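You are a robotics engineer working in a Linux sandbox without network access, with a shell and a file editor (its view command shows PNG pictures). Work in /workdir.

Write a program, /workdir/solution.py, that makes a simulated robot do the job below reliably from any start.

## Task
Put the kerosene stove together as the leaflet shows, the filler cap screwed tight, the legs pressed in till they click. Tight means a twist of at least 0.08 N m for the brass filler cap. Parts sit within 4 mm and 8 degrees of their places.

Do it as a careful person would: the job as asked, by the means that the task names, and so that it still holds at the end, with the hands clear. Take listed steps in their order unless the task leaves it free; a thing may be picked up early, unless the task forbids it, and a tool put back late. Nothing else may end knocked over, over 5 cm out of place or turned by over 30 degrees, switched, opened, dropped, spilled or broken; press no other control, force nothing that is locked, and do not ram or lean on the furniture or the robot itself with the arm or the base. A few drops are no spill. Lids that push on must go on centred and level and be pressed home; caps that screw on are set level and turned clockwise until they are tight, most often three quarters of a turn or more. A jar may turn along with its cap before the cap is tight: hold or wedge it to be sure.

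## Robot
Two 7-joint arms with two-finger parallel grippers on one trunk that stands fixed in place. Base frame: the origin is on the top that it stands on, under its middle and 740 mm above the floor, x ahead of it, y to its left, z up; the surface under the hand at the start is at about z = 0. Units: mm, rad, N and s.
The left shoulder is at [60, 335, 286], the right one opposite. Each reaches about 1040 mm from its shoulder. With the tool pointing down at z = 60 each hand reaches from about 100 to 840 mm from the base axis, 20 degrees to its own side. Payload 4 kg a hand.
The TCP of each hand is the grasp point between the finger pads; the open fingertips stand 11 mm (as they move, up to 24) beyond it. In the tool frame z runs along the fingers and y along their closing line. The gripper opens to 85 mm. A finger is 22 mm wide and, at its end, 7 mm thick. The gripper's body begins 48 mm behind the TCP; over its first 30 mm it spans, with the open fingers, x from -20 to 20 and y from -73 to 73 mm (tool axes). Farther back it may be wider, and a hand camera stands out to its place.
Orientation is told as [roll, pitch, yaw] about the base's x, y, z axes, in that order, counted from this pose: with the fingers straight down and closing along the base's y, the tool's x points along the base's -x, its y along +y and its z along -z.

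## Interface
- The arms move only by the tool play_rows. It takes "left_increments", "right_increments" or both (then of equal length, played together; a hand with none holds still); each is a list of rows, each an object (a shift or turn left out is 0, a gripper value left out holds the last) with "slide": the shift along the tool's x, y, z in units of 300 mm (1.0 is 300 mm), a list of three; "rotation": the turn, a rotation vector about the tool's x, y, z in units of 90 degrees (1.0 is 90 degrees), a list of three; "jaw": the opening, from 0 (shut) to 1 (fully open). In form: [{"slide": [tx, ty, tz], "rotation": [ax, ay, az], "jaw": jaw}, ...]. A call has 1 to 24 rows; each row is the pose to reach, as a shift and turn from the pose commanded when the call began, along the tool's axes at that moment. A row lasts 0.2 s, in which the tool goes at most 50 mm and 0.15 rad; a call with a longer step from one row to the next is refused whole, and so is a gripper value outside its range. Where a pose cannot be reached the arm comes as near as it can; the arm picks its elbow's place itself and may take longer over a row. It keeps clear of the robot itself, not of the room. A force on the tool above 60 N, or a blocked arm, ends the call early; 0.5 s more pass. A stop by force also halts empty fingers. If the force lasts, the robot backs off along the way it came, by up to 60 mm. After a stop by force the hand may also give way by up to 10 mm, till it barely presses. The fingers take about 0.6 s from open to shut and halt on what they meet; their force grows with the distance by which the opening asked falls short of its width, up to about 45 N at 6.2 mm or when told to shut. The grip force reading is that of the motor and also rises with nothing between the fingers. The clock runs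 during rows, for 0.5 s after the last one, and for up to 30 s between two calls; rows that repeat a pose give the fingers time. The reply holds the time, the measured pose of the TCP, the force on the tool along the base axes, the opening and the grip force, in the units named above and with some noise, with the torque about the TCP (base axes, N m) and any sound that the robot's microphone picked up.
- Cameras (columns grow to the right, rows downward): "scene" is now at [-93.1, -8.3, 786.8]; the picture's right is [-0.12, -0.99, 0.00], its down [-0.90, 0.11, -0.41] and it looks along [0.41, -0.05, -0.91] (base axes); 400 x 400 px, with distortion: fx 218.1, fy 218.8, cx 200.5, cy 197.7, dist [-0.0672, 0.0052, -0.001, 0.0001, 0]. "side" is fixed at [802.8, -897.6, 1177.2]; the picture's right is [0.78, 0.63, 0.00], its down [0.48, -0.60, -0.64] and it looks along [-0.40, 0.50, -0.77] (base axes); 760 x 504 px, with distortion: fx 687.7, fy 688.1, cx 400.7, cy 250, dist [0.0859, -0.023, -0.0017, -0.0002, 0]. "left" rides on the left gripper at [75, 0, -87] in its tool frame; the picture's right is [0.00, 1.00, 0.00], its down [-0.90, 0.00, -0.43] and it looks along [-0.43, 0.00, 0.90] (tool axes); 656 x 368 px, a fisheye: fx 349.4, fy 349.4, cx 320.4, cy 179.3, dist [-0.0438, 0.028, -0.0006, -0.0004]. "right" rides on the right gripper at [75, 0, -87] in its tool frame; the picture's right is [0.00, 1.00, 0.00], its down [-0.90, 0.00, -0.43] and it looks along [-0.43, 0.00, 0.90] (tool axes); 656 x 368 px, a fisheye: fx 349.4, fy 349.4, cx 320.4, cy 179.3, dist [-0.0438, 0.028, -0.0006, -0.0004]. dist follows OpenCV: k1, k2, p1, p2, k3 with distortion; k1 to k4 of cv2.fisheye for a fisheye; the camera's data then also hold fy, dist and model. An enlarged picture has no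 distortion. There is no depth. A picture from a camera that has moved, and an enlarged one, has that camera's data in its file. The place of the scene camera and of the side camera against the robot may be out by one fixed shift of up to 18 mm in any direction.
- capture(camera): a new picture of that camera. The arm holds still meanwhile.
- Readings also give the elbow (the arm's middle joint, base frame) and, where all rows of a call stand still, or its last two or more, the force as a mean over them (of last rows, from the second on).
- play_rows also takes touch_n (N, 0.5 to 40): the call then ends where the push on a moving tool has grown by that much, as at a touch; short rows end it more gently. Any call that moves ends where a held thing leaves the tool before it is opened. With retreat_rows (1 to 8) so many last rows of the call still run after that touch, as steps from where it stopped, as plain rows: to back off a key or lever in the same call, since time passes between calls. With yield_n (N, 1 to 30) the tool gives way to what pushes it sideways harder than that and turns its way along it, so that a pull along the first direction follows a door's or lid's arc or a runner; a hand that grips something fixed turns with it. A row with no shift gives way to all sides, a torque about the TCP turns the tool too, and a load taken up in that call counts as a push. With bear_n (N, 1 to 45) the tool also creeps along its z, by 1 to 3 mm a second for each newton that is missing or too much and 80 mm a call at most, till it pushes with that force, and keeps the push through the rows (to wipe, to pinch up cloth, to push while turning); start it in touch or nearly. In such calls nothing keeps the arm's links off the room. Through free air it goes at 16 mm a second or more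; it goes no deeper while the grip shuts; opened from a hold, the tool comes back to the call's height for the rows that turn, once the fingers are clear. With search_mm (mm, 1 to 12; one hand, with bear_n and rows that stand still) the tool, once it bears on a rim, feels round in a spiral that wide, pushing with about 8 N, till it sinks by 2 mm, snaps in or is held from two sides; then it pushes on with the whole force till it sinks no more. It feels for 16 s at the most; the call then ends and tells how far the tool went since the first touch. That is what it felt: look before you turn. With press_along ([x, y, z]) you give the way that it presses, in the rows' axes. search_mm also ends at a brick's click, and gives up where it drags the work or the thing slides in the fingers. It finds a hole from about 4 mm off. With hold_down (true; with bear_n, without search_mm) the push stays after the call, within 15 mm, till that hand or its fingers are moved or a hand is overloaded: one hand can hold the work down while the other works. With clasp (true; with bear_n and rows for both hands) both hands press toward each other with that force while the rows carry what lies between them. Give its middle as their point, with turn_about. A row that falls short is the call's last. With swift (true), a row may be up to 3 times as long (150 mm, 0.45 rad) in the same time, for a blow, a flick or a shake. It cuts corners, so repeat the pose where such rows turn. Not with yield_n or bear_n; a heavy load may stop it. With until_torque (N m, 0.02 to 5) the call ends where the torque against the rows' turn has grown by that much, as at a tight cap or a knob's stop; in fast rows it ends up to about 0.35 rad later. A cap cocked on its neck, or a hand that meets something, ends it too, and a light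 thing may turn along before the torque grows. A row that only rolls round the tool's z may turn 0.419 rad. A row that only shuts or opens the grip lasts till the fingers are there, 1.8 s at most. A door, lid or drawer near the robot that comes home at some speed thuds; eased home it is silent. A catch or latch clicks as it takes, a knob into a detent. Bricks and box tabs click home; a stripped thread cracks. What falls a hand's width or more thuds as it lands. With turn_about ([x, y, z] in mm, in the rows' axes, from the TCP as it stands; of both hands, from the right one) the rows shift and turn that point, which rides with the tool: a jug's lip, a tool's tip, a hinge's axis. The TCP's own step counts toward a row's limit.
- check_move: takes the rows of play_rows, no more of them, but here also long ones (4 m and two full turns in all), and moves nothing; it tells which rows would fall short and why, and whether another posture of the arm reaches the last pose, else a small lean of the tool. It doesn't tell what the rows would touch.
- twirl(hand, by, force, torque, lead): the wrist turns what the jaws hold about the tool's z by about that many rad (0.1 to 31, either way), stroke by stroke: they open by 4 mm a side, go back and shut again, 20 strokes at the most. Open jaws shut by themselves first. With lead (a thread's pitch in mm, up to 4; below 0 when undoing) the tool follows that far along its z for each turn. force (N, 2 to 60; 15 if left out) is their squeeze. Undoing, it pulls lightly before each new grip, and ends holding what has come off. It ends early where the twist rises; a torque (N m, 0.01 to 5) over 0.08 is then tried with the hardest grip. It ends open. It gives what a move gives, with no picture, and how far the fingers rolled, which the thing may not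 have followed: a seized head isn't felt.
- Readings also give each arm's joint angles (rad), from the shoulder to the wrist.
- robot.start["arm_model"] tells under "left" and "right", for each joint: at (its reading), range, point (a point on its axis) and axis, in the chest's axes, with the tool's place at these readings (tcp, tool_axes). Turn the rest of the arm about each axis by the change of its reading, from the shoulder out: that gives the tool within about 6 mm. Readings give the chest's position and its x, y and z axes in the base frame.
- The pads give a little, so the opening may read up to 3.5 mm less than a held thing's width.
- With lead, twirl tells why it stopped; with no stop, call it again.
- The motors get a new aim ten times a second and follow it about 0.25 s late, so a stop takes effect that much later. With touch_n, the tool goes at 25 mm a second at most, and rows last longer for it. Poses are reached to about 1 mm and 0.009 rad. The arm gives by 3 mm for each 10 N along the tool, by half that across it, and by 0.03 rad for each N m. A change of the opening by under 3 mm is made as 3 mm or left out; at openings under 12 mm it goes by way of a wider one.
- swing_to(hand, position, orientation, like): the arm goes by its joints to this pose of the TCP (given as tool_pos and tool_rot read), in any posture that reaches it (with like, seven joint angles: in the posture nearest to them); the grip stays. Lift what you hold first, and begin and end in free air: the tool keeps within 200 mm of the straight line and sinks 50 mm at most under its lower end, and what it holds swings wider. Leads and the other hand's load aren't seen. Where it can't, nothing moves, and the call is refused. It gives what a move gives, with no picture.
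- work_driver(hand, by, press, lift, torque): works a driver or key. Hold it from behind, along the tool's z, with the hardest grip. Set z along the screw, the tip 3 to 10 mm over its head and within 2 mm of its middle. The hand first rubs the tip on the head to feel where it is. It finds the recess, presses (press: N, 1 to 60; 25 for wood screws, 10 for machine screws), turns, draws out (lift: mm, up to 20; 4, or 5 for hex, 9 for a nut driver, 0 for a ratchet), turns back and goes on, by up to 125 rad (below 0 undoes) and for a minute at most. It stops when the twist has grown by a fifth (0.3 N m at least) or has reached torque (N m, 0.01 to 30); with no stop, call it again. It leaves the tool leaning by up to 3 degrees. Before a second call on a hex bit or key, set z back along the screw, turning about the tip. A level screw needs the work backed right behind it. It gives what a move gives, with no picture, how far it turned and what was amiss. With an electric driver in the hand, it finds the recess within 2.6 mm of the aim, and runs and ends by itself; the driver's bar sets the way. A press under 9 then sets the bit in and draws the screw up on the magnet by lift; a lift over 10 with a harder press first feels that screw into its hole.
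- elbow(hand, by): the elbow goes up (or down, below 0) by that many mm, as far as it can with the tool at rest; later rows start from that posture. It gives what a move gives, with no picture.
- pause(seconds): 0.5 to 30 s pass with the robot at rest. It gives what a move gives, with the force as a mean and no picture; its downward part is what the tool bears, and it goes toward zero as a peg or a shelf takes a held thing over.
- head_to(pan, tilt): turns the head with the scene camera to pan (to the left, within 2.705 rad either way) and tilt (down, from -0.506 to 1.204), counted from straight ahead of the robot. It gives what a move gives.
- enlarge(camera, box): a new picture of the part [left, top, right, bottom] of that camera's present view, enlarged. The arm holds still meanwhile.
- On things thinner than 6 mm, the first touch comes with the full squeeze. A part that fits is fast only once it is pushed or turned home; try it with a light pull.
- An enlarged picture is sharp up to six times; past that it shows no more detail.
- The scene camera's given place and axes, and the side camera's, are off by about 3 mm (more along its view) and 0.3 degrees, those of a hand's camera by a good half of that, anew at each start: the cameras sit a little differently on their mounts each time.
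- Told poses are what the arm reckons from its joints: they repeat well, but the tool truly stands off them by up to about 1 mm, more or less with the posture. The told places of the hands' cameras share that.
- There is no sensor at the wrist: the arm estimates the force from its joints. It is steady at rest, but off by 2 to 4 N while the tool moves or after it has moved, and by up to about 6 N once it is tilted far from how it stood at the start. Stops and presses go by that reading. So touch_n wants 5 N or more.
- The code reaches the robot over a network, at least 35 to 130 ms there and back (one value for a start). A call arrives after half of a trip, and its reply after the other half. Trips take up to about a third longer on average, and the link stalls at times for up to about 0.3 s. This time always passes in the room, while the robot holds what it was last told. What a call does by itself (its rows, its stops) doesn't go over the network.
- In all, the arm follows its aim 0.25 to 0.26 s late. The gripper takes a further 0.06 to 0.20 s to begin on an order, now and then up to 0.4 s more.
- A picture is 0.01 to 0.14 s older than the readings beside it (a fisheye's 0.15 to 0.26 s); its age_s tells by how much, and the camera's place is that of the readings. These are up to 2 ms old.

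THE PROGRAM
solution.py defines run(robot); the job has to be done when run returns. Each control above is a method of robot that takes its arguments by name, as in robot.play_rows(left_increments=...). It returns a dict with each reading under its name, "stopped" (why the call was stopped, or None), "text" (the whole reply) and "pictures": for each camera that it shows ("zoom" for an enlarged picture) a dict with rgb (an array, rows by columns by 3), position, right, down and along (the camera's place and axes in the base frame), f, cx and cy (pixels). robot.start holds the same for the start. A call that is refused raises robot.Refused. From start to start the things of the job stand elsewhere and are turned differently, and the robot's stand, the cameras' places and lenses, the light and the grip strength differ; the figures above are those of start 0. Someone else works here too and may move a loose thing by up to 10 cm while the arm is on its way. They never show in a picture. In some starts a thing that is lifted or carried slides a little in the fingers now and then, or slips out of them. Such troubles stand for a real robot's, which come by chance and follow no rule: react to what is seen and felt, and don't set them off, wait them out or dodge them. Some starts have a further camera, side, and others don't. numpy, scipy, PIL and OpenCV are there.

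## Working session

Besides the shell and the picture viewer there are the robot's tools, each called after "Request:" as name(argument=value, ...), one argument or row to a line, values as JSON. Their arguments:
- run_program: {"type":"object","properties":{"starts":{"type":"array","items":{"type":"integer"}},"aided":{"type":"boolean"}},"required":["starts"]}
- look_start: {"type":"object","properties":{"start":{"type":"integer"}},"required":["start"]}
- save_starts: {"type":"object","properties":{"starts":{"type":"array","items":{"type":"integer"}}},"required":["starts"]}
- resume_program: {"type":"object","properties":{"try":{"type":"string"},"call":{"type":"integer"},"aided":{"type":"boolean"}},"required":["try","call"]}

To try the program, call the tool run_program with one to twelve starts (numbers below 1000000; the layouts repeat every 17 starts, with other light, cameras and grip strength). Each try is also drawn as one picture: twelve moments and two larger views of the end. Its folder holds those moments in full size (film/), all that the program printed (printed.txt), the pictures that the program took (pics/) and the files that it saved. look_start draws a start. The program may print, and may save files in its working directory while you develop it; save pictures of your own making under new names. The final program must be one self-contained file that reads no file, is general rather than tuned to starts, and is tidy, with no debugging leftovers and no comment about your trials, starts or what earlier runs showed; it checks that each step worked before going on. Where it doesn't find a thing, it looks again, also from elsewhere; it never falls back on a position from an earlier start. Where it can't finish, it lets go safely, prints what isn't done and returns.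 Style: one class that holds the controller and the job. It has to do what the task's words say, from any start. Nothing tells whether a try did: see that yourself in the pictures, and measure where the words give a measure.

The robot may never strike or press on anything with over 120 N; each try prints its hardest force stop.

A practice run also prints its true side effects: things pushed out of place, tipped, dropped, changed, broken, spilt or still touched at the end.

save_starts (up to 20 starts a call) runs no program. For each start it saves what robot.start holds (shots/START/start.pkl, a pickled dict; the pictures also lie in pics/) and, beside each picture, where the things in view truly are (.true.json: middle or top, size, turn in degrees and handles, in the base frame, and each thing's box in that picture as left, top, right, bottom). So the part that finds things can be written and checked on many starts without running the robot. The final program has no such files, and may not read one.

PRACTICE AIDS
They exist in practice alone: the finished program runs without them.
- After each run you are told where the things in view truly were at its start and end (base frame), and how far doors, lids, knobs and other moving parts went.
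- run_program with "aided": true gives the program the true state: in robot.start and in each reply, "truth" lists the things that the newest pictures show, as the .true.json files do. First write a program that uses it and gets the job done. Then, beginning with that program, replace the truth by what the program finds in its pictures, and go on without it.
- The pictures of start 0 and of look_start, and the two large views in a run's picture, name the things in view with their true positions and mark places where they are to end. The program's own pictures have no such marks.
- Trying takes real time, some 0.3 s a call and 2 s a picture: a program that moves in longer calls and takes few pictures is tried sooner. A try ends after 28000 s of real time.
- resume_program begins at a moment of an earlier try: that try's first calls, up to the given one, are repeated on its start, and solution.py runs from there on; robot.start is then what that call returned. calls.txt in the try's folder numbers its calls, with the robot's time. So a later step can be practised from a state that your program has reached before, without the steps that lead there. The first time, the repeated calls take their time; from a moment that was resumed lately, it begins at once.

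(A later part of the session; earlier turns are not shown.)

View /workdir/runs/024_start4/film.png

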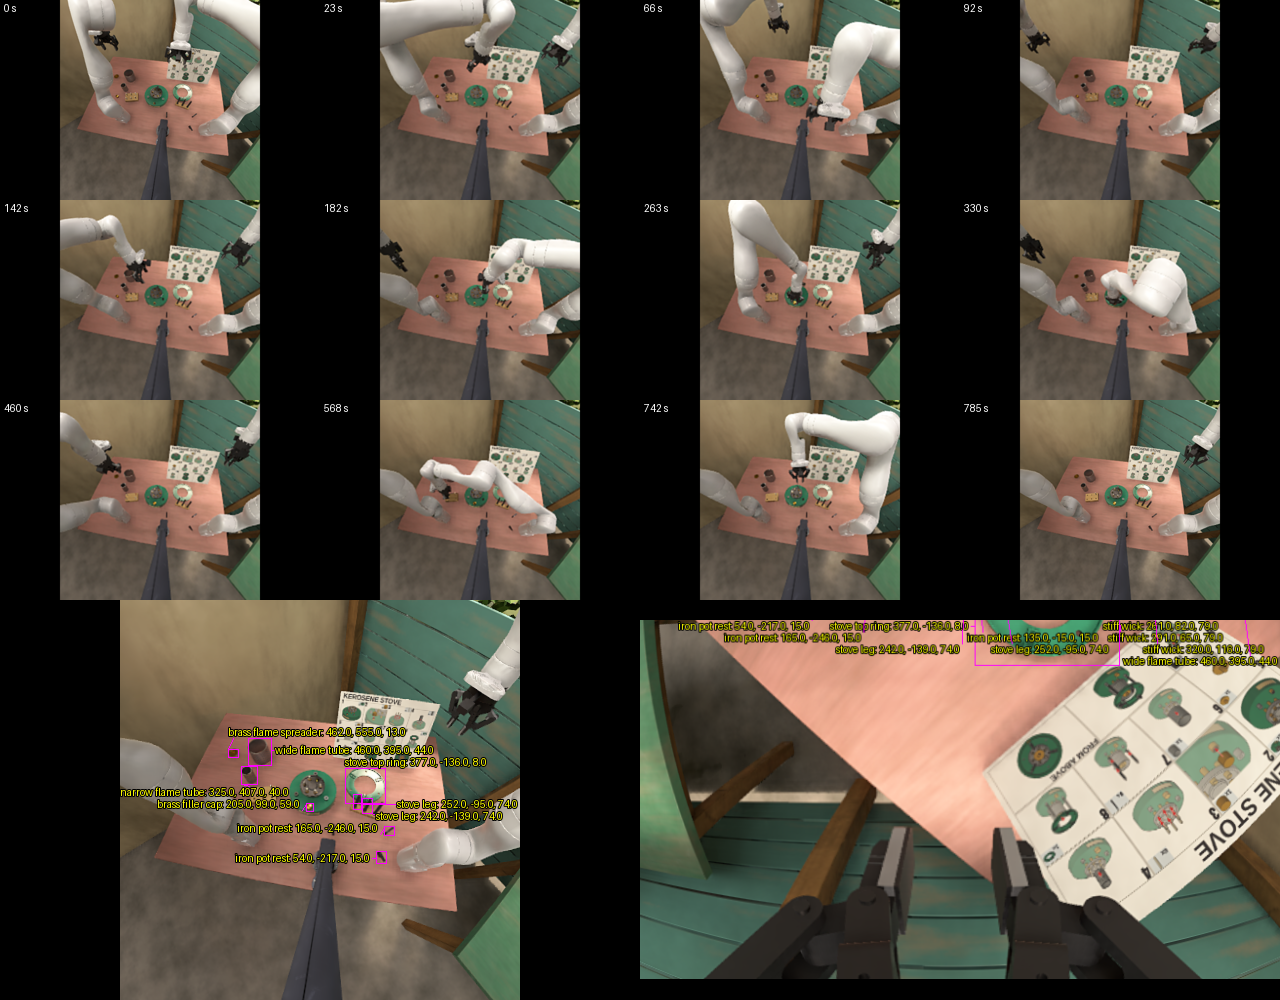

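```bash
cd /workdir/dev; grep -n -E "SAY|PLAN|CHECKPOINT|fit wick|fit block|ANYWHERE|search" /workdir/runs/024_start4/log.txt | sed -n 20,140p | cut -c1-200
```

```text
38:search rest ZOOM [(0.19, 0.28, 1.0, [246.0, -101.0, 15.0])]
40:search rest ZOOM [(0.22, 0.46, 0.8, [239.0, -117.0, 15.0]), (0.13, 0.19, 0.98, [248.0, -102.0, 15.0])]
44:search leaflet  [(0.15, 0.44, 0.8, [608.0, -176.0, 132.0]), (0.13, 0.36, 0.95, [608.0, -177.0, 132.0]), (0.07, 0.29, 0.88, [127.0, 776.0, 132.0])]
45:search wide tube  [(0.26, 0.64, 1.0, [458.0, 394.0, 44.0]), (0.26, 0.64, 1.0, [458.0, 394.0, 44.0]), (0.07, 0.19, 1.0, [454.0, 368.0, 44.0])]
47:search wide tube ZOOM [(0.28, 0.66, 1.0, [458.0, 393.0, 44.0]), (0.28, 0.66, 1.0, [458.0, 393.0, 44.0]), (0.08, 0.21, 1.0, [459.0, 386.0, 44.0])]
48:search spreader  [(0.27, 0.62, 1.0, [459.0, 554.0, 12.0]), (0.12, 0.22, 1.0, [475.0, 561.0, 12.0]), (0.11, 0.21, 1.0, [475.0, 561.0, 12.0])]
50:search spreader ZOOM [(0.49, 0.75, 1.0, [460.0, 554.0, 12.0]), (0.49, 0.75, 1.0, [460.0, 554.0, 12.0]), (0.49, 0.75, 1.0, [460.0, 554.0, 12.0])]
51:search cap  [(0.52, 0.78, 1.0, [234.0, 461.0, 9.0]), (0.51, 0.77, 1.0, [237.0, 462.0, 9.0])]
53:search cap ZOOM [(0.41, 0.62, 1.0, [236.0, 461.0, 9.0]), (0.41, 0.62, 1.0, [236.0, 461.0, 9.0]), (0.07, 0.21, 1.0, [227.0, 458.0, 9.0])]
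56:search leaflet  [(0.21, 0.51, 0.92, [609.0, -176.0, 132.0]), (0.07, 0.16, 0.92, [591.0, -210.0, 132.0]), (0.06, 0.17, 0.67, [586.0, -268.0, 132.0])]
57:search ring  [(0.4, 0.62, 1.0, [376.0, -137.0, 7.0]), (0.36, 0.62, 1.0, [376.0, -137.0, 8.0]), (0.28, 0.46, 1.0, [375.0, -137.0, 7.0])]
59:search ring ZOOM [(0.46, 0.74, 1.0, [376.0, -137.0, 7.0]), (0.46, 0.74, 1.0, [376.0, -137.0, 7.0]), (0.43, 0.74, 1.0, [376.0, -137.0, 7.0])]
60:search leg block  [(0.28, 0.57, 0.73, [241.0, -140.0, 71.0]), (0.28, 0.57, 0.77, [241.0, -139.0, 71.0]), (0.14, 0.3, 0.67, [255.0, -83.0, 71.0])]
66:search leg block  [(0.08, 0.27, 0.68, [259.0, -195.0, 71.0]), (0.04, 0.16, 0.57, [25.0, -505.0, 71.0])]
68:search leg block ZOOM [(0.22, 0.41, 0.78, [272.0, -199.0, 71.0]), (0.14, 0.4, 0.7, [271.0, -201.0, 71.0])]
84:search narrow tube  [(0.06, 0.17, 1.0, [751.0, 418.0, 40.0]), (0.04, 0.13, 1.0, [738.0, 429.0, 40.0]), (0.03, 0.12, 1.0, [754.0, 456.0, 40.0])]
87:search wick block  [(0.11, 0.25, 0.77, [239.0, 320.0, 31.0]), (0.08, 0.19, 0.57, [241.0, 289.0, 31.0]), (0.08, 0.29, 0.73, [236.0, 288.0, 31.0])]
89:search wick block ZOOM [(0.26, 0.48, 0.7, [260.0, 340.0, 31.0]), (0.12, 0.21, 0.72, [249.0, 347.0, 31.0]), (0.12, 0.24, 0.92, [246.0, 311.0, 31.0])]
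94:search narrow tube  [(0.11, 0.28, 0.63, [-101.0, -498.0, 40.0]), (0.09, 0.29, 0.55, [-84.0, -473.0, 40.0])]
96:search narrow tube ZOOM [(0.14, 0.29, 0.73, [-163.0, -435.0, 40.0]), (0.11, 0.26, 0.57, [-98.0, -495.0, 40.0]), (0.11, 0.26, 0.55, [-97.0, -494.0, 40.0])]
99:search narrow tube  [(0.31, 0.65, 0.8, [321.0, 407.0, 40.0])]
101:search narrow tube ZOOM [(0.32, 0.72, 0.88, [321.0, 406.0, 40.0]), (0.32, 0.72, 0.87, [321.0, 406.0, 40.0]), (0.32, 0.71, 0.77, [321.0, 406.0, 40.0])]
104:search rest ZOOM [(0.54, 0.75, 1.0, [134.0, -18.0, 15.0]), (0.54, 0.75, 1.0, [134.0, -18.0, 15.0]), (0.53, 0.74, 1.0, [134.0, -18.0, 15.0])]
107:search rest ZOOM [(0.38, 0.56, 1.0, [202.0, -121.0, 15.0]), (0.33, 0.54, 0.85, [215.0, -128.0, 15.0]), (0.28, 0.53, 0.85, [201.0, -121.0, 15.0])]
110:search rest ZOOM [(0.3, 0.52, 1.0, [231.0, -76.0, 15.0]), (0.29, 0.51, 1.0, [207.0, -122.0, 15.0]), (0.27, 0.5, 0.98, [200.0, -118.0, 15.0])]
114:search tank ZOOM [(0.43, 0.76, 1.0, [291.0, 101.0, 44.0]), (0.43, 0.76, 1.0, [291.0, 101.0, 44.0]), (0.42, 0.69, 1.0, [291.0, 101.0, 44.0])]
116:CHECKPOINT 85 step 0 cap try 1 clock 142.7
138:PLAN cap [235.51 460.81   9.  ] 1 ('left', np.float64(4.6), 8, 'tilts', 15, 15) 0.8s
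147:SAY the cap is not where it was
150:CHECKPOINT 116 step 0 cap try 2 clock 219.7
153:search cap  [(0.45, 0.72, 1.0, [149.0, 510.0, 9.0]), (0.3, 0.46, 1.0, [149.0, 509.0, 9.0]), (0.18, 0.36, 0.7, [257.0, -98.0, 9.0])]
155:search cap ZOOM [(0.47, 0.68, 1.0, [149.0, 509.0, 9.0]), (0.46, 0.67, 1.0, [149.0, 509.0, 9.0]), (0.28, 0.41, 1.0, [149.0, 509.0, 9.0])]
158:search cap ZOOM [(0.45, 0.63, 1.0, [149.0, 509.0, 9.0]), (0.44, 0.63, 1.0, [149.0, 508.0, 9.0]), (0.44, 0.62, 1.0, [149.0, 509.0, 9.0])]
159:PLAN cap [148.92 508.45   9.  ] 1 ('left', np.float64(4.5), 8, 'tilts', 15, 15) 0.6s
248:CHECKPOINT 204 step 1 wick try 1 clock 354.5
249:PLAN wick [264.88 320.38  33.  ] 2 ('right', np.float64(11.1), 7, 'tilts', 0, 0) 3.8s
257:  fit wick [57] s=0.60 at [265.52 323.28   4.05] moved [0.63 2.89 0.05] [0. 0. 0.]
260:  fit wick [57, 58] s=0.50 at [265.87 323.22   3.47] moved [ 0.35 -0.06 -0.58] [0. 0. 0.]
269:  fit wick [59] s=0.57 at [323.02 106.16 104.21] moved [-0.71 -0.37  0.83] [ 0.35 -0.75 -0.  ]
282:  fit wick [60] s=0.55 at [319.2  114.44  50.  ] moved [ 0.28 -0.59  0.36] [-0.84 -0.4   0.  ]
284:CHECKPOINT 234 step 2 wick try 1 clock 401.0
285:PLAN wick [226.02 310.93  33.  ] 2 ('right', np.float64(10.6), 7, 'tilts', 0, 0) 3.4s
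289:  fit wick [61] s=0.56 at [226.04 313.32   3.99] moved [ 0.02  2.39 -0.01] [0. 0. 0.]
292:  fit wick [61, 62] s=0.57 at [226.03 313.42   4.22] moved [-0.01  0.1   0.23] [0. 0. 0.]
300:  fit wick [63] s=0.57 at [289.19 121.96 103.94] moved [-0.51 -0.26  0.32] [-0.16 -1.14 -0.  ]
314:  fit wick [64] s=0.61 at [289.61 131.98  50.81] moved [ 0.07 -0.13  1.13] [-0.42  0.23  0.  ]
316:CHECKPOINT 260 step 3 wick try 1 clock 437.5
317:PLAN wick [303.75 329.84  33.  ] 2 ('right', np.float64(12.6), 6, 'tilts', 15, 15) 3.5s
321:  fit wick [65] s=0.05 at [288.74 328.76   4.18] moved [-15.01  -1.08   0.18] [0. 0. 0.]
322:SAY the wick is not where it was
325:CHECKPOINT 266 step 3 wick try 2 clock 450.2
331:search wick block  [(0.21, 0.49, 1.0, [245.0, 319.0, 31.0]), (0.21, 0.5, 1.0, [245.0, 319.0, 31.0]), (0.08, 0.25, 1.0, [250.0, 317.0, 31.0])]
333:search wick block ZOOM [(0.25, 0.49, 1.0, [245.0, 319.0, 31.0]), (0.25, 0.49, 1.0, [245.0, 319.0, 31.0]), (0.24, 0.52, 1.0, [245.0, 319.0, 31.0])]
336:search wick block ZOOM [(0.32, 0.56, 1.0, [245.0, 319.0, 31.0]), (0.32, 0.56, 1.0, [245.0, 319.0, 31.0]), (0.32, 0.56, 1.0, [245.0, 319.0, 31.0])]
337:PLAN wick [235.1  274.96  33.  ] 2 ('right', np.float64(10.8), 7, 'tilts', 0, 0) 3.4s
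344:  fit wick [69] s=0.58 at [235.67 274.84   4.09] moved [ 0.57 -0.12  0.09] [0. 0. 0.]
347:  fit wick [69, 70] s=0.63 at [235.77 275.26   5.14] moved [0.1  0.42 1.05] [0. 0. 0.]
355:  fit wick [71] s=0.57 at [254.01 106.31 103.21] moved [-1.03 -0.34 -0.23] [-0.47 -0.28  0.  ]
368:  fit wick [72] s=0.52 at [260.63 115.38  51.21] moved [0.62 0.46 1.54] [ 0.43 -0.05  0.  ]
370:CHECKPOINT 304 step 4 wick try 1 clock 511.9
371:PLAN wick [225.45 313.78  33.  ] 2 ('right', np.float64(10.7), 7, 'tilts', 0, 0) 3.3s
375:  fit wick [73] s=0.32 at [228.4  324.87   3.88] moved [ 2.95 11.09 -0.12] [0. 0. 0.]
378:  fit wick [73, 74] s=0.18 at [228.43 324.91   4.05] moved [0.03 0.05 0.17] [0. 0. 0.]
379:SAY the wick is not where it was
382:CHECKPOINT 313 step 4 wick try 2 clock 527.9
388:search wick block  [(0.22, 0.48, 1.0, [245.0, 319.0, 31.0]), (0.18, 0.39, 1.0, [245.0, 320.0, 31.0]), (0.09, 0.33, 1.0, [235.0, 359.0, 31.0])]
390:search wick block ZOOM [(0.3, 0.55, 1.0, [245.0, 319.0, 31.0]), (0.3, 0.55, 1.0, [245.0, 319.0, 31.0]), (0.3, 0.55, 1.0, [245.0, 319.0, 31.0])]
393:search wick block ZOOM [(0.31, 0.56, 1.0, [245.0, 319.0, 31.0]), (0.31, 0.56, 1.0, [245.0, 319.0, 31.0]), (0.23, 0.45, 1.0, [245.0, 319.0, 31.0])]
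394:PLAN wick [228.64 325.46  32.88] 2 ('right', np.float64(11.1), 7, 'tilts', 0, 0) 3.7s
401:  fit wick [78] s=0.31 at [223.18 326.47   3.83] moved [-5.46  1.01 -0.05] [0. 0. 0.]
404:  fit wick [78, 79] s=0.16 at [223.24 326.18   3.17] moved [ 0.05 -0.29 -0.66] [0. 0. 0.]
405:SAY the wick is not where it was
408:CHECKPOINT 335 step 4 wick try 3 clock 571.1
428:ANYWHERE wick [80, 81, 82, 83] merit 0.40 [325.11 392.05  29.25] axis [-0.41 -0.08  0.91] 3.8s
429:PLAN wick [325.11 392.05  29.25] 2 None 1.1s
430:PLAN wick [325.11 392.05  29.25] 8 None 1.1s
431:PLAN wick [325.11 392.05  29.25] 8 None 1.1s
432:PLAN wick [325.11 392.05  29.25] 8 None 1.1s
433:PLAN wick [325.11 392.05  29.25] 8 None 1.1s
434:PLAN wick [216.03 353.18  33.  ] 2 ('right', np.float64(13.2), 6, 'tilts', 15, 15) 4.7s
441:  fit wick [84] s=0.75 at [216.18 352.21   3.94] moved [ 0.16 -0.98 -0.06] [0. 0. 0.]
444:  fit wick [84, 85] s=0.63 at [216.17 352.24   4.47] moved [-0.01  0.04  0.53] [0. 0. 0.]
453:  fit wick [86] s=0.52 at [269.43  84.85 103.18] moved [-0.11  0.57 -0.38] [ 0.99  0.03 -0.  ]
467:  fit wick [87] s=0.61 at [260.61  82.11  51.67] moved [0.05 0.59 2.03] [ 0.69 -1.21 -0.  ]
469:CHECKPOINT 384 step 5 wick try 1 clock 669.8
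470:PLAN wick [325.11 392.05  29.25] 2 None 1.1s
471:PLAN wick [325.11 392.05  29.25] 8 None 1.2s
472:PLAN wick [325.11 392.05  29.25] 8 None 1.1s
473:PLAN wick [325.11 392.05  29.25] 8 None 1.1s
474:PLAN wick [325.11 392.05  29.25] 8 None 1.2s
475:PLAN wick [254.84 362.86  33.  ] 2 ('right', np.float64(13.1), 6, 'tilts', 15, 15) 4.9s
479:  fit wick [88] s=0.70 at [254.55 361.56   4.12] moved [-0.28 -1.3   0.12] [0. 0. 0.]
482:  fit wick [88, 89] s=0.59 at [254.56 361.61   4.51] moved [0.01 0.05 0.39] [0. 0. 0.]
495:  fit wick [90] s=0.53 at [298.24  68.84 103.91] moved [-0.71  0.03 -0.08] [ 0.59  0.06 -0.  ]
507:  fit wick [91] s=0.61 at [289.49  64.95  50.02] moved [-0.34  0.71  0.41] [0.35 0.29 0.  ]
509:CHECKPOINT 413 step 6 wick try 1 clock 721.4
510:PLAN wick [325.11 392.05  29.25] 2 None 1.1s
511:PLAN wick [325.11 392.05  29.25] 8 None 1.1s
512:PLAN wick [325.11 392.05  29.25] 8 None 1.1s
513:PLAN wick [325.11 392.05  29.25] 8 None 1.1s
514:PLAN wick [325.11 392.05  29.25] 8 None 1.1s
515:SAY no wick can be reached
518:CHECKPOINT 415 step 6 wick try 2 clock 732.0
519:PLAN wick [325.11 392.05  29.25] 2 None 1.1s
520:PLAN wick [325.11 392.05  29.25] 8 None 1.1s
521:PLAN wick [325.11 392.05  29.25] 8 None 1.1s
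522:PLAN wick [325.11 392.05  29.25] 8 None 1.1s
523:PLAN wick [325.11 392.05  29.25] 8 None 1.1s
524:SAY no wick can be reached
527:CHECKPOINT 417 step 6 wick try 3 clock 741.9
528:PLAN wick [325.11 392.05  29.25] 2 None 1.1s
529:PLAN wick [325.11 392.05  29.25] 8 None 1.1s
530:PLAN wick [325.11 392.05  29.25] 8 None 1.1s
531:PLAN wick [325.11 392.05  29.25] 8 None 1.1s
532:PLAN wick [325.11 392.05  29.25] 8 None 1.1s
533:SAY no wick can be reached
536:CHECKPOINT 419 step 6 wick try 4 clock 751.9
537:PLAN wick [325.11 392.05  29.25] 2 None 1.1s
538:PLAN wick [325.11 392.05  29.25] 8 None 1.1s
539:PLAN wick [325.11 392.05  29.25] 8 None 1.1s
540:PLAN wick [325.11 392.05  29.25] 8 None 1.2s
```

```bash
cd /workdir/dev; cat src/b_vision.py src/b_vision2.py
```

```text
# ---------------------------------------------------------------- pictures

def project(view, points):
    """The pixels at which a view shows points of the base frame."""
    x, y, z = np.moveaxis((points - view.pose[:3, 3]) @ view.pose[:3, :3], -1, 0)
    if view.fisheye is None:
        scale = 1 / np.maximum(z, 1.0)
    else:
        radius = np.hypot(x, y) + 1e-9
        angle = np.arctan2(radius, z)
        scale = angle * np.polyval([*view.fisheye[::-1], 1], np.minimum(angle, 1.3) ** 2) / radius
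    return np.stack([view.f * scale * x + view.centre[0], view.f * scale * y + view.centre[1]], -1)


def within(view, pixels, margin=3):
    return ((pixels >= margin) & (pixels < np.array(view.rgb.shape[1::-1]) - 1 - margin)).all(-1)


def lookup(image, pixels, layer=Ellipsis):
    column = np.clip(pixels[..., 0] + 0.5, 0, image.shape[-1] - 1).astype(int)
    row = np.clip(pixels[..., 1] + 0.5, 0, image.shape[-2] - 1).astype(int)
    return image[layer, row, column]


def pixel_size(view, point):
    return np.linalg.norm(point - view.pose[:3, 3]) / view.f


def tones(view):
    """The picture with its shadows lifted, so that edges count alike in light and shade."""
    if "tones" not in view.cache:
        lifted = np.sqrt(view.rgb.astype(np.float32) + 6)
        view.cache["tones"] = lifted * (11 / np.median(lifted))
    return view.cache["tones"]


def edge_layers(view, shrink):
    """For eight directions, how clearly an edge runs across them at each pixel of the shrunk picture."""
    if shrink not in view.cache:
        image = cv2.GaussianBlur(tones(view), (0, 0), 0.7 * shrink)[::shrink, ::shrink]
        dx, dy = (cv2.Sobel(image, cv2.CV_32F, *order) / 8 for order in ((1, 0), (0, 1)))
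        angles = np.arange(8, dtype=np.float32) * np.pi / 8
        slopes = np.stack([np.linalg.norm(dx * np.cos(a) + dy * np.sin(a), axis=2) for a in angles])
        clear = np.maximum(slopes - np.roll(slopes, 4, 0) - np.median(slopes), 0)
        view.cache[shrink] = clear / (clear + 0.35)
    return view.cache[shrink]


def visible_outline(view, thing, others, pixels_apart):
    """The points and directions, in the thing's frame, of those of its edges that a view shows."""
    eye = view.pose[:3, 3]
    spacing = pixels_apart * pixel_size(view, carried(thing.pose, thing.model.centre))
    points, directions = outline(thing.model, carried(inverse(thing.pose), eye), spacing)
    placed = carried(thing.pose, points)
    shown = within(view, project(view, placed))
    shown[shown] = ~hidden(placed[shown], eye, [thing, *view.robot, *others])
    return points[shown], directions[shown]


def edge_normals(view, points, directions):
    pixels = project(view, points)
    along = project(view, points + 0.1 * directions) - pixels
    along /= np.linalg.norm(along, axis=-1, keepdims=True) + 1e-12
    return pixels, along[..., ::-1] * (1, -1)


def match_edges(view, thing, others, window):
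    """Pair the thing's edges with the picture's.

    Gives the model's points, each one's miss in pixels, how that changes as the point moves,
    and how far the pairing can be trusted.
    """
    points, directions = visible_outline(view, thing, others, 5)
    points, directions = carried(thing.pose, points), directions @ thing.pose[:3, :3].T
    pixels, normals = edge_normals(view, points, directions)
    if "slopes" not in view.cache:
        image = cv2.GaussianBlur(tones(view), (0, 0), 0.9)
        slopes = np.stack([cv2.Sobel(image, cv2.CV_32F, *order) / 8 for order in ((1, 0), (0, 1))])
        view.cache["slopes"] = np.moveaxis(slopes, -1, 1), np.median(np.linalg.norm(slopes, axis=-1))
    slopes, grain = view.cache["slopes"]
    steps = np.arange(-window - 0.5, window + 0.6, 0.25)
    probes = (pixels[:, None] + steps[:, None] * normals[:, None]).T[::-1]
    dx, dy = (np.stack([map_coordinates(c, probes, order=1, mode="nearest") for c in slope]) for slope in slopes)
    across = np.linalg.norm(dx * normals[:, 0] + dy * normals[:, 1], axis=0)
    along = np.linalg.norm(dy * normals[:, 0] - dx * normals[:, 1], axis=0)
    clear = np.maximum(across - 1.5 * along - grain, 0)
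    clear = clear / (clear + 0.15)
    clear[1:-1] *= (across[1:-1] >= across[:-2]) & (across[1:-1] >= across[2:])
    clear[[0, -1]] = 0
    best = (clear * np.exp(-0.5 * (steps[:, None] / window) ** 2)).argmax(0)
    change = np.stack([((project(view, points + 0.1 * axis) - pixels) * normals).sum(1) for axis in (X, Y, Z)], 1)
    return points, steps[best], change / 0.1, clear[best, np.arange(len(best))]


def solve_robustly(slopes, misses, trust, offset, softness):
    """The step, in units of each parameter's spread, that best takes up the misses."""
    step = np.zeros(slopes.shape[1])
    for _ in range(6):
        weight = 0.3 * trust / (1 + ((misses - slopes @ step) / softness) ** 2)
        normal = slopes.T @ (weight[:, None] * slopes) + np.eye(len(step))
        step = np.linalg.solve(normal, slopes.T @ (weight * misses) - offset)
    return step


def align(views, thing, others, freedom):
    """Move the thing, within the freedom's twists, to where its edges roughly meet those of the views."""
    random = np.random.default_rng(0)
    pivot, start = carried(thing.pose, thing.model.centre), thing.pose
    reach = np.max(np.linalg.norm(freedom[:, :3], axis=1) + np.linalg.norm(freedom[:, 3:], axis=1) * thing.model.size / 2)
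    edges = [visible_outline(view, thing, others, 8) for view in views]
    best, spread = np.zeros((1, len(freedom))), 1.0
    while True:
        tries = best[random.integers(len(best), size=150 * len(freedom))]
        tries = np.vstack([best, tries + spread * random.uniform(-1, 1, tries.shape)])
        poses = twisted(start, tries @ freedom, pivot)
        score, finest = -0.01 * (tries ** 2).sum(1), True
        for view, (points, directions) in zip(views, edges):
            if len(points) < 8:
                continue
            sizes = np.array([spread * reach / 6, thing.model.size / 30]) / pixel_size(view, pivot)
            shrink = int(2 ** np.floor(np.log2(np.clip(sizes.min(), 1, 8))))
            finest &= sizes[0] < 0.4
            keep = random.permutation(len(points))[:250]
            pixels, normals = edge_normals(view, carried(poses, points[keep]),
                                           directions[keep] @ np.swapaxes(poses[:, :3, :3], 1, 2))
            layer = np.round(np.arctan2(normals[..., 1], normals[..., 0]) * 8 / np.pi).astype(int) % 8
            found = lookup(edge_layers(view, shrink), pixels / shrink, layer) * within(view, pixels)
            score += found.mean(1) / len(views)
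        order = np.argsort(-score)
        best, spread = tries[order[:8]], spread / 2
        if finest:
            thing.pose = poses[order[0]]
            return


def refine(views, thing, others, freedom):
    """Settle the thing on the edges near its own.  Gives the share of its edges that the views bear out."""
    pivot, offset = carried(thing.pose, thing.model.centre), np.zeros(len(freedom))
    for window in (3.0, 2.0, 1.5):
        points, misses, change, trust = map(np.concatenate, zip(*(match_edges(v, thing, others, window) for v in views)))
        if len(points) < 12:
            return 0.0
        slopes = np.hstack([change, np.cross(points - pivot, change)]) @ freedom.T
        step = solve_robustly(slopes, misses, trust, offset, window / 3)
        thing.pose, offset = twisted(thing.pose, step @ freedom, pivot), offset + step
    return float(np.mean(trust * np.exp(-0.5 * (misses - slopes @ step) ** 2)))


def fit(views, thing, others, freedom):
    align(views, thing, others, freedom)
    return refine(views, thing, others, freedom)


def freedom_of(shifts=(), turns=()):
    """Twists for a fit: each shift and each turn is a vector as long as it may be large."""
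    return np.array([[*v, 0, 0, 0] for v in shifts] + [[0, 0, 0, *v] for v in turns], float)


# ---------------------------------------------------------------- finding things

def ramp(value, zero, one):
    return np.clip((value - zero) / (one - zero), 0, 1)


def table_pixels(rgb):
    """Where a picture shows the pink table top."""
    red, green, blue = np.moveaxis(np.log(cv2.GaussianBlur(rgb, (0, 0), 1.0).astype(np.float32) + 4), -1, 0)
    return (red - green > 0.2) & (red - green < 0.7) & (green - blue < 0.7 * (red - green)) & (green > blue - 0.15) & (red > 4.2)


def colour_share(view, colours):
    """How much each pixel has one of the named colours, judged against the table's."""
    if "colours" not in view.cache:
        logs = np.log(cv2.GaussianBlur(view.rgb, (0, 0), 0.6).astype(np.float32) + 4)
        table = table_pixels(view.rgb)
        reference = np.median(logs[table], axis=0) if table.mean() > 0.02 else np.log([180, 128, 118])
        red, green, blue = np.moveaxis(logs - reference, -1, 0)
        yellow, greenish = ramp(green - blue, 0.15, 0.3) * ramp(red - green, -0.6, -0.45), ramp(red - green, -0.45, -0.65)
        plain = ramp(red - green, -0.08, -0.18) * (1 - greenish) * ramp(green - blue, 0.4, 0.25)
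        view.cache["colours"] = {
            "yellow": yellow, "green": greenish, "pale": plain * ramp(green, -0.7, -0.4),
            "dark": ramp(red, -0.4, -0.75) * (1 - greenish * ramp(green, -1.0, -0.6)) * ramp(green - blue, 0.5, 0.35),
            "steel": np.maximum(plain, ramp(red, -0.15, -0.35)) * (1 - yellow) * (1 - greenish)}
    return np.max([view.cache["colours"][name] for name in colours], axis=0)


def uncovered(view, things):
    """A mask of the pixels that show neither the robot nor one of the things."""
    mask = np.ones(view.rgb.shape[:2], np.uint8)
    for thing in [*view.robot, *things]:
        for patch in thing.model.patches:
            points = carried(thing.pose, patch)
            points = points[(points - view.pose[:3, 3]) @ view.pose[:3, 2] > 30]
            if len(points) > 2:
                cv2.fillConvexPoly(mask, cv2.convexHull(np.clip(project(view, points), -4000, 4000).astype(np.int32)), 0)
    return cv2.erode(mask, np.ones((3, 3), np.uint8)).astype(np.float32)


def colour_match(model, poses, views, masks, shares, samples):
    """For each pose, how well the views show a model's colours on it and others around it."""
    score = np.zeros(len(poses))
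    for points, weight in ((model.core, 1.0), (model.halo, -0.7)):
        placed, hits, seen = carried(poses, points[:samples]), 0.0, 0.2 * samples
        for view, share, mask in zip(views, shares, masks):
            pixels = project(view, placed)
            shown = within(view, pixels)
            hits, seen = hits + (lookup(share, pixels) * shown).sum(1), seen + (lookup(mask, pixels) * shown).sum(1)
        score += weight * hits / seen
    return score


def likely_poses(model, stance, views, masks, shares, area):
    """The few places and turns in an area where the colours best match a model in a stance."""
    step = max(4.0, model.size / 14)
    spots = grid(area, step)
    middles, promising = spots + Z * carried(stance, model.centre)[2], np.zeros(len(spots), bool)
    reach = step + max(distance(model, model.centre[None])[0], 0)
    for view, share in zip(views, shares):
        pixels = project(view, middles)
        away = cv2.distanceTransform((share < 0.6).astype(np.uint8), cv2.DIST_L2, 3)
        promising |= within(view, pixels) & (lookup(away, pixels) * np.linalg.norm(middles - view.pose[:3, 3], axis=1) / view.f < reach)
    fold = model.fold if abs(stance[2, 2]) > 0.99 else 1
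    yaws = np.arange(0, 2 * np.pi / fold, 15 * DEG) if fold else np.zeros(1)
    centred = shifted(stance, -carried(stance, model.centre) * (1, 1, 0))
    poses = (frame(spots[promising, None], turn(Z, yaws)) @ centred).reshape(-1, 4, 4)
    poses = poses[(outside(area, carried(poses, model.core[:10])) < 10).all(1)]
    for samples, keep in ((10, 2000), (60, None)):
        score = colour_match(model, poses, views, masks, shares, samples)
        order = np.argsort(-score)[:keep]
        poses, score = poses[order], score[order]
    found = []
    while len(found) < 5 and len(score) and score[0] > 0.2:
        found.append(poses[0])
        centres = carried(poses, model.centre)
        alike = (poses[:, :3, :3] * poses[0, :3, :3]).sum((1, 2)) > 1 + 2 * np.cos(25 * DEG)
        apart = (np.linalg.norm(centres - centres[0], axis=1) > min(model.size / 2, 3 * step)) | ~alike
        poses, score = poses[apart], score[apart]
    return found


def outside(area, points):
    """How far points lie outside a convex area whose corners run anticlockwise; below zero inside."""
    sides = np.roll(area, -1, 0) - area
    normals = sides[:, ::-1] * (1, -1) / np.linalg.norm(sides, axis=1, keepdims=True)
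    return (points[..., :2] @ normals.T - (area * normals).sum(1)).max(-1)


def grid(area, step):
    """Points that far apart all over an area of the table."""
    (left, front), (right, back) = area.min(0), area.max(0)
    spots = np.stack(np.meshgrid(np.arange(left, right, step), np.arange(front, back, step), 0.0), -1).reshape(-1, 3)
    return spots[outside(area, spots) < 0]


def square(middle, half):
    return middle[:2] + half * np.array([(-1, -1), (1, -1), (1, 1), (-1, 1)])


def clarity(view, points, things):
    """How well a view shows each of the points, from 0 to 1."""
    eye = view.pose[:3, 3]
    shown = within(view, project(view, points), 15)
    shown[shown] = ~hidden(points[shown], eye, [*view.robot, *things])
    covered = np.array([gap(point, things, reach=1) < 0 for point in points])
    return np.maximum(shown * ramp(np.linalg.norm(points - eye, axis=1), 800, 550), covered)


def on_table(thing, shift, yaw):
    """The freedom of a thing that rests on a level surface."""
    round_from_above = thing.model.fold == 0 and abs(thing.pose[2, 2]) > 0.99
    return freedom_of([shift * X, shift * Y], [] if round_from_above else [yaw * Z])


def table_outline(picture):
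    """The corners of the table top, from a picture of the scene camera."""
    mask = cv2.morphologyEx(table_pixels(picture["rgb"]).astype(np.uint8), cv2.MORPH_OPEN, np.ones((5, 5), np.uint8))
    _, labels, stats, _ = cv2.connectedComponentsWithStats(mask)
    sizes = stats[:, cv2.CC_STAT_AREA] * (np.arange(len(stats)) > 0)
    pixels = np.argwhere((sizes > 0.1 * sizes.max())[labels])[:, None, ::-1].astype(float)
    lens = np.array([[picture["f"], 0, picture["cx"]], [0, picture.get("fy", picture["f"]), picture["cy"]], [0, 0, 1]])
    slopes = cv2.undistortPoints(pixels, lens, picture.get("dist"))[:, 0]
    rays = slopes @ np.stack([picture["right"], picture["down"]]) + picture["along"]
    rays = rays[rays[:, 2] < -0.3]
    points = picture["position"] - rays * picture["position"][2] / rays[:, 2:]
    corners = cv2.boxPoints(cv2.minAreaRect(points[:, :2].astype(np.float32)))
    return cv2.convexHull(corners, clockwise=False)[:, 0].astype(float)


def elbow_room(table):
    """The area over which the arms may move: the table and a rim, but for wedges at its corners, where walls may come close."""
    corners = []
    for before, corner, after in zip(np.roll(table, 1, 0), table, np.roll(table, -1, 0)):
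        coming, going = unit(corner - before), unit(after - corner)
        corners += [corner - 200 * going - 290 * coming, corner, corner + 200 * coming + 290 * going]
    return np.array(corners)


def camera_pose(picture):
    axes = np.stack([picture["right"], picture["down"], picture["along"]], 1)
    return frame(picture["position"], Rotation.from_matrix(axes).as_matrix())


def search(sought, views, known, area, guesses=()):
    """The places in an area of the table where the views may show a thing, the likeliest first, with their merits."""
    model, found, poses = sought.model, [], list(guesses)
    masks = [uncovered(view, known) for view in views]
    shares = [colour_share(view, model.colours) * mask for view, mask in zip(views, masks)]
    for stance in sought.stances:
        poses += likely_poses(model, stance, views, masks, shares, area)
    for pose in poses:
        thing = Record(model=model, pose=pose)
        shown = np.array([core_shown(view, mask, thing) for view, mask in zip(views, masks)])
        showing, thing.shown = [view for view, row in zip(views, shown) if row.mean() > 0.25], shown.any(0).mean()
        if thing.shown > 0.5 and showing:
            freedom = np.vstack([on_table(thing, max(4, model.size / 10), 12 * DEG), freedom_of([3 * Z])])
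            thing.support = fit(showing, thing, known, freedom)
            thing.merit = thing.support * colour_match(model, thing.pose[None], views, masks, shares, 60)[0]
            thing.pose = shifted(thing.pose, Z * (pose[2, 3] - thing.pose[2, 3]))
            if gap(carried(thing.pose, model.core), [MAST, *known]) > -2:
                found.append(thing)
    return sorted(found, key=lambda thing: -thing.merit)


def colour_volume(model, views, known, centre, radius):
    """Cells in the space over a part of the table that tell how well the views bear out a model's colours there.

    A cell is near 1 where all views that can see it show those colours, near -1 where they do not,
    and lower still inside the known things.
    """
    cell, reach = max(3.0, model.size / 24), radius + model.size
    top = max(surface(thing)[:, 2].max() for thing in known) if known else 0.0
    axes = [np.arange(-reach, reach, cell) + centre[0], np.arange(-reach, reach, cell) + centre[1],
            np.arange(-model.size, top + 1.5 * model.size, cell)]
    points = np.stack(np.meshgrid(*axes, indexing="ij"), -1).reshape(-1, 3)
    room = gaps(points, known, 0.7 * model.size)
    values = np.where(room < -cell / 2, -3.0, -1.0).astype(np.float32)
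    near = (room >= -cell / 2) & (room < 0.7 * model.size) & (np.linalg.norm((points - centre)[:, :2], axis=1) < radius)
    votes, weights = 0.0, 0.7
    for view in views:
        pixels = project(view, points[near])
        shown = within(view, pixels) * lookup(uncovered(view, []), pixels)
        shown[shown > 0] = ~hidden(points[near][shown > 0], view.pose[:3, 3], known)
        share = lookup(colour_share(view, model.colours), pixels)
        votes, weights = votes + shown * (3 * share - 2), weights + shown
    values[near] = np.maximum(votes / weights, -1)
    return Record(values=values.reshape([len(axis) for axis in axes]), origin=points[0], cell=cell, points=points)


def attitudes(model):
    """Rotations that cover, some 15 degrees apart, all the ways in which a model can be turned."""
    count = 220 if model.fold == 0 else 120
    tilts, headings = np.arccos(np.linspace(1, -1, count)), np.arange(count) * np.pi * (3 - np.sqrt(5))
    rolls = np.arange(0, 2 * np.pi / model.fold, 2 * np.pi / min(model.size / 2.4, 60)) if model.fold else np.zeros(1)
    return ((turn(Z, headings) @ turn(Y, tilts))[:, None] @ turn(Z, rolls)).reshape(-1, 3, 3)


def likely_anywhere(model, volume, count):
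    """The poses, at any height and tilt, at which a model best fills the cells that have its colours."""
    values, strides = volume.values.ravel(), np.array(volume.values.strides) // volume.values.itemsize
    nearness = uniform_filter(np.maximum(volume.values, 0) ** 2, int(0.7 * model.size / volume.cell) | 1).ravel()
    spots = np.argsort(-nearness)[:30000]
    rotations, rows = attitudes(model), []
    for number, rotation in enumerate(rotations):
        core, halo = (np.round((points - model.centre) @ rotation.T / volume.cell).astype(int) @ strides
                      for points in (model.core, model.halo))
        kept = spots[np.argpartition(-values.take(spots + core[:12, None], mode="clip").sum(0), 400)[:400]]
        score = (values.take(kept + core[:, None], mode="clip").mean(0)
                 - np.maximum(values.take(kept + halo[:, None], mode="clip"), 0).mean(0))
        rows += [(score[best], kept[best], number) for best in np.argsort(-score)[:40]]
    _, spots, numbers = np.array(sorted(rows, reverse=True)).T.astype(int)
    centres, rotations, found = volume.points[spots], rotations[numbers], []
    while len(found) < count and len(centres):
        found.append(frame(centres[0] - rotations[0] @ model.centre, rotations[0]))
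        alike = (rotations * rotations[0]).sum((1, 2)) > 1 + 2 * np.cos(30 * DEG)
        if model.fold == 0:
            alike = rotations[:, :, 2] @ rotations[0, :, 2] > np.cos(25 * DEG)
        apart = (np.linalg.norm(centres - centres[0], axis=1) > 2.5 * volume.cell) | ~alike
        centres, rotations = centres[apart], rotations[apart]
    return found


def search_anywhere(model, views, known, centre, radius, guesses=()):
    """The likeliest pose of a thing that may lie on or against the known ones near a place, with its merit."""
    known = [thing for thing in known if np.linalg.norm((surface(thing) - centre)[:, :2], axis=1).min() < radius + 60]
    volume, found = colour_volume(model, views, known, centre, radius), []
    for pose in [*guesses, *likely_anywhere(model, volume, 30)]:
        thing = Record(model=model, pose=pose)
        for size in (1.0, 0.4):
            turns = 0.2 * size * thing.pose[:3, :3].T[:3 if model.fold else 2]
            support = fit(views, thing, known, freedom_of(1.3 * size * volume.cell * np.eye(3), turns))
            if support < 0.2:
                break
        cells = (carried(thing.pose, model.core) - volume.origin) / volume.cell
        colour = np.maximum(map_coordinates(volume.values, cells.T, order=0, cval=-1), -1).mean()
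        afloat = gaps(surface(thing), known, 20).min() - 3
        thing.merit = support * ramp(colour, -0.8, 0.4) * ramp(afloat, 6, 0)
        found.append(thing)
    return max(found, key=lambda thing: thing.merit)


def register(view, things, others):
    """Take up the small error in a view's pose by fitting things that are known.  Gives the fit's support."""
    seen = group(things)
    support = fit([view], seen, others, freedom_of([3 * X, 3 * Y, 2 * Z], [0.01 * Z]))
    if support > 0.25:
        view.pose = things[0].pose @ inverse(seen.pose) @ view.pose
    return support


def core_shown(view, mask, thing):
    pixels = project(view, carried(thing.pose, thing.model.core))
    return within(view, pixels) * lookup(mask, pixels)


def hand_eye(sights, others, pose):
    """The pose of a thing and the camera's shift on its mount that agree best with several views.

    Each sight is a view and the thing as fitted to that view alone.
    """
    own = freedom_of([10 * X, 10 * Y, 0.6 * Z], [0.002 * X, 0.002 * Y, 0.1 * Z])
    mount = freedom_of([2 * X, 2 * Y, 3 * Z], [0.003 * X, 0.003 * Y, 0.003 * Z])
    equations = []
    for view, seen in sights:
        points, misses, change, trust = match_edges(view, seen, others, 2.0)
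        points_now = carried(pose @ inverse(seen.pose), points)
        misses = misses + ((points - points_now) * change).sum(1)
        eye, axes = view.pose[:3, 3], view.pose[:3, :3]
        slopes = np.hstack([np.hstack([change, np.cross(points - pose[:3, 3], change)]) @ own.T,
                            -np.hstack([change @ axes, np.cross(points - eye, change) @ axes]) @ mount.T])
        equations.append((slopes, misses, trust))
    slopes, misses, trust = map(np.concatenate, zip(*equations))
    step = np.zeros(12)
    for softness in (30.0, 3.0, 0.7):
        step += solve_robustly(slopes, misses - slopes @ step, trust, step, softness)
    return twisted(pose, step[:6] @ own, pose[:3, 3]), twisted(np.eye(4), step[6:] @ mount, np.zeros(3))
```

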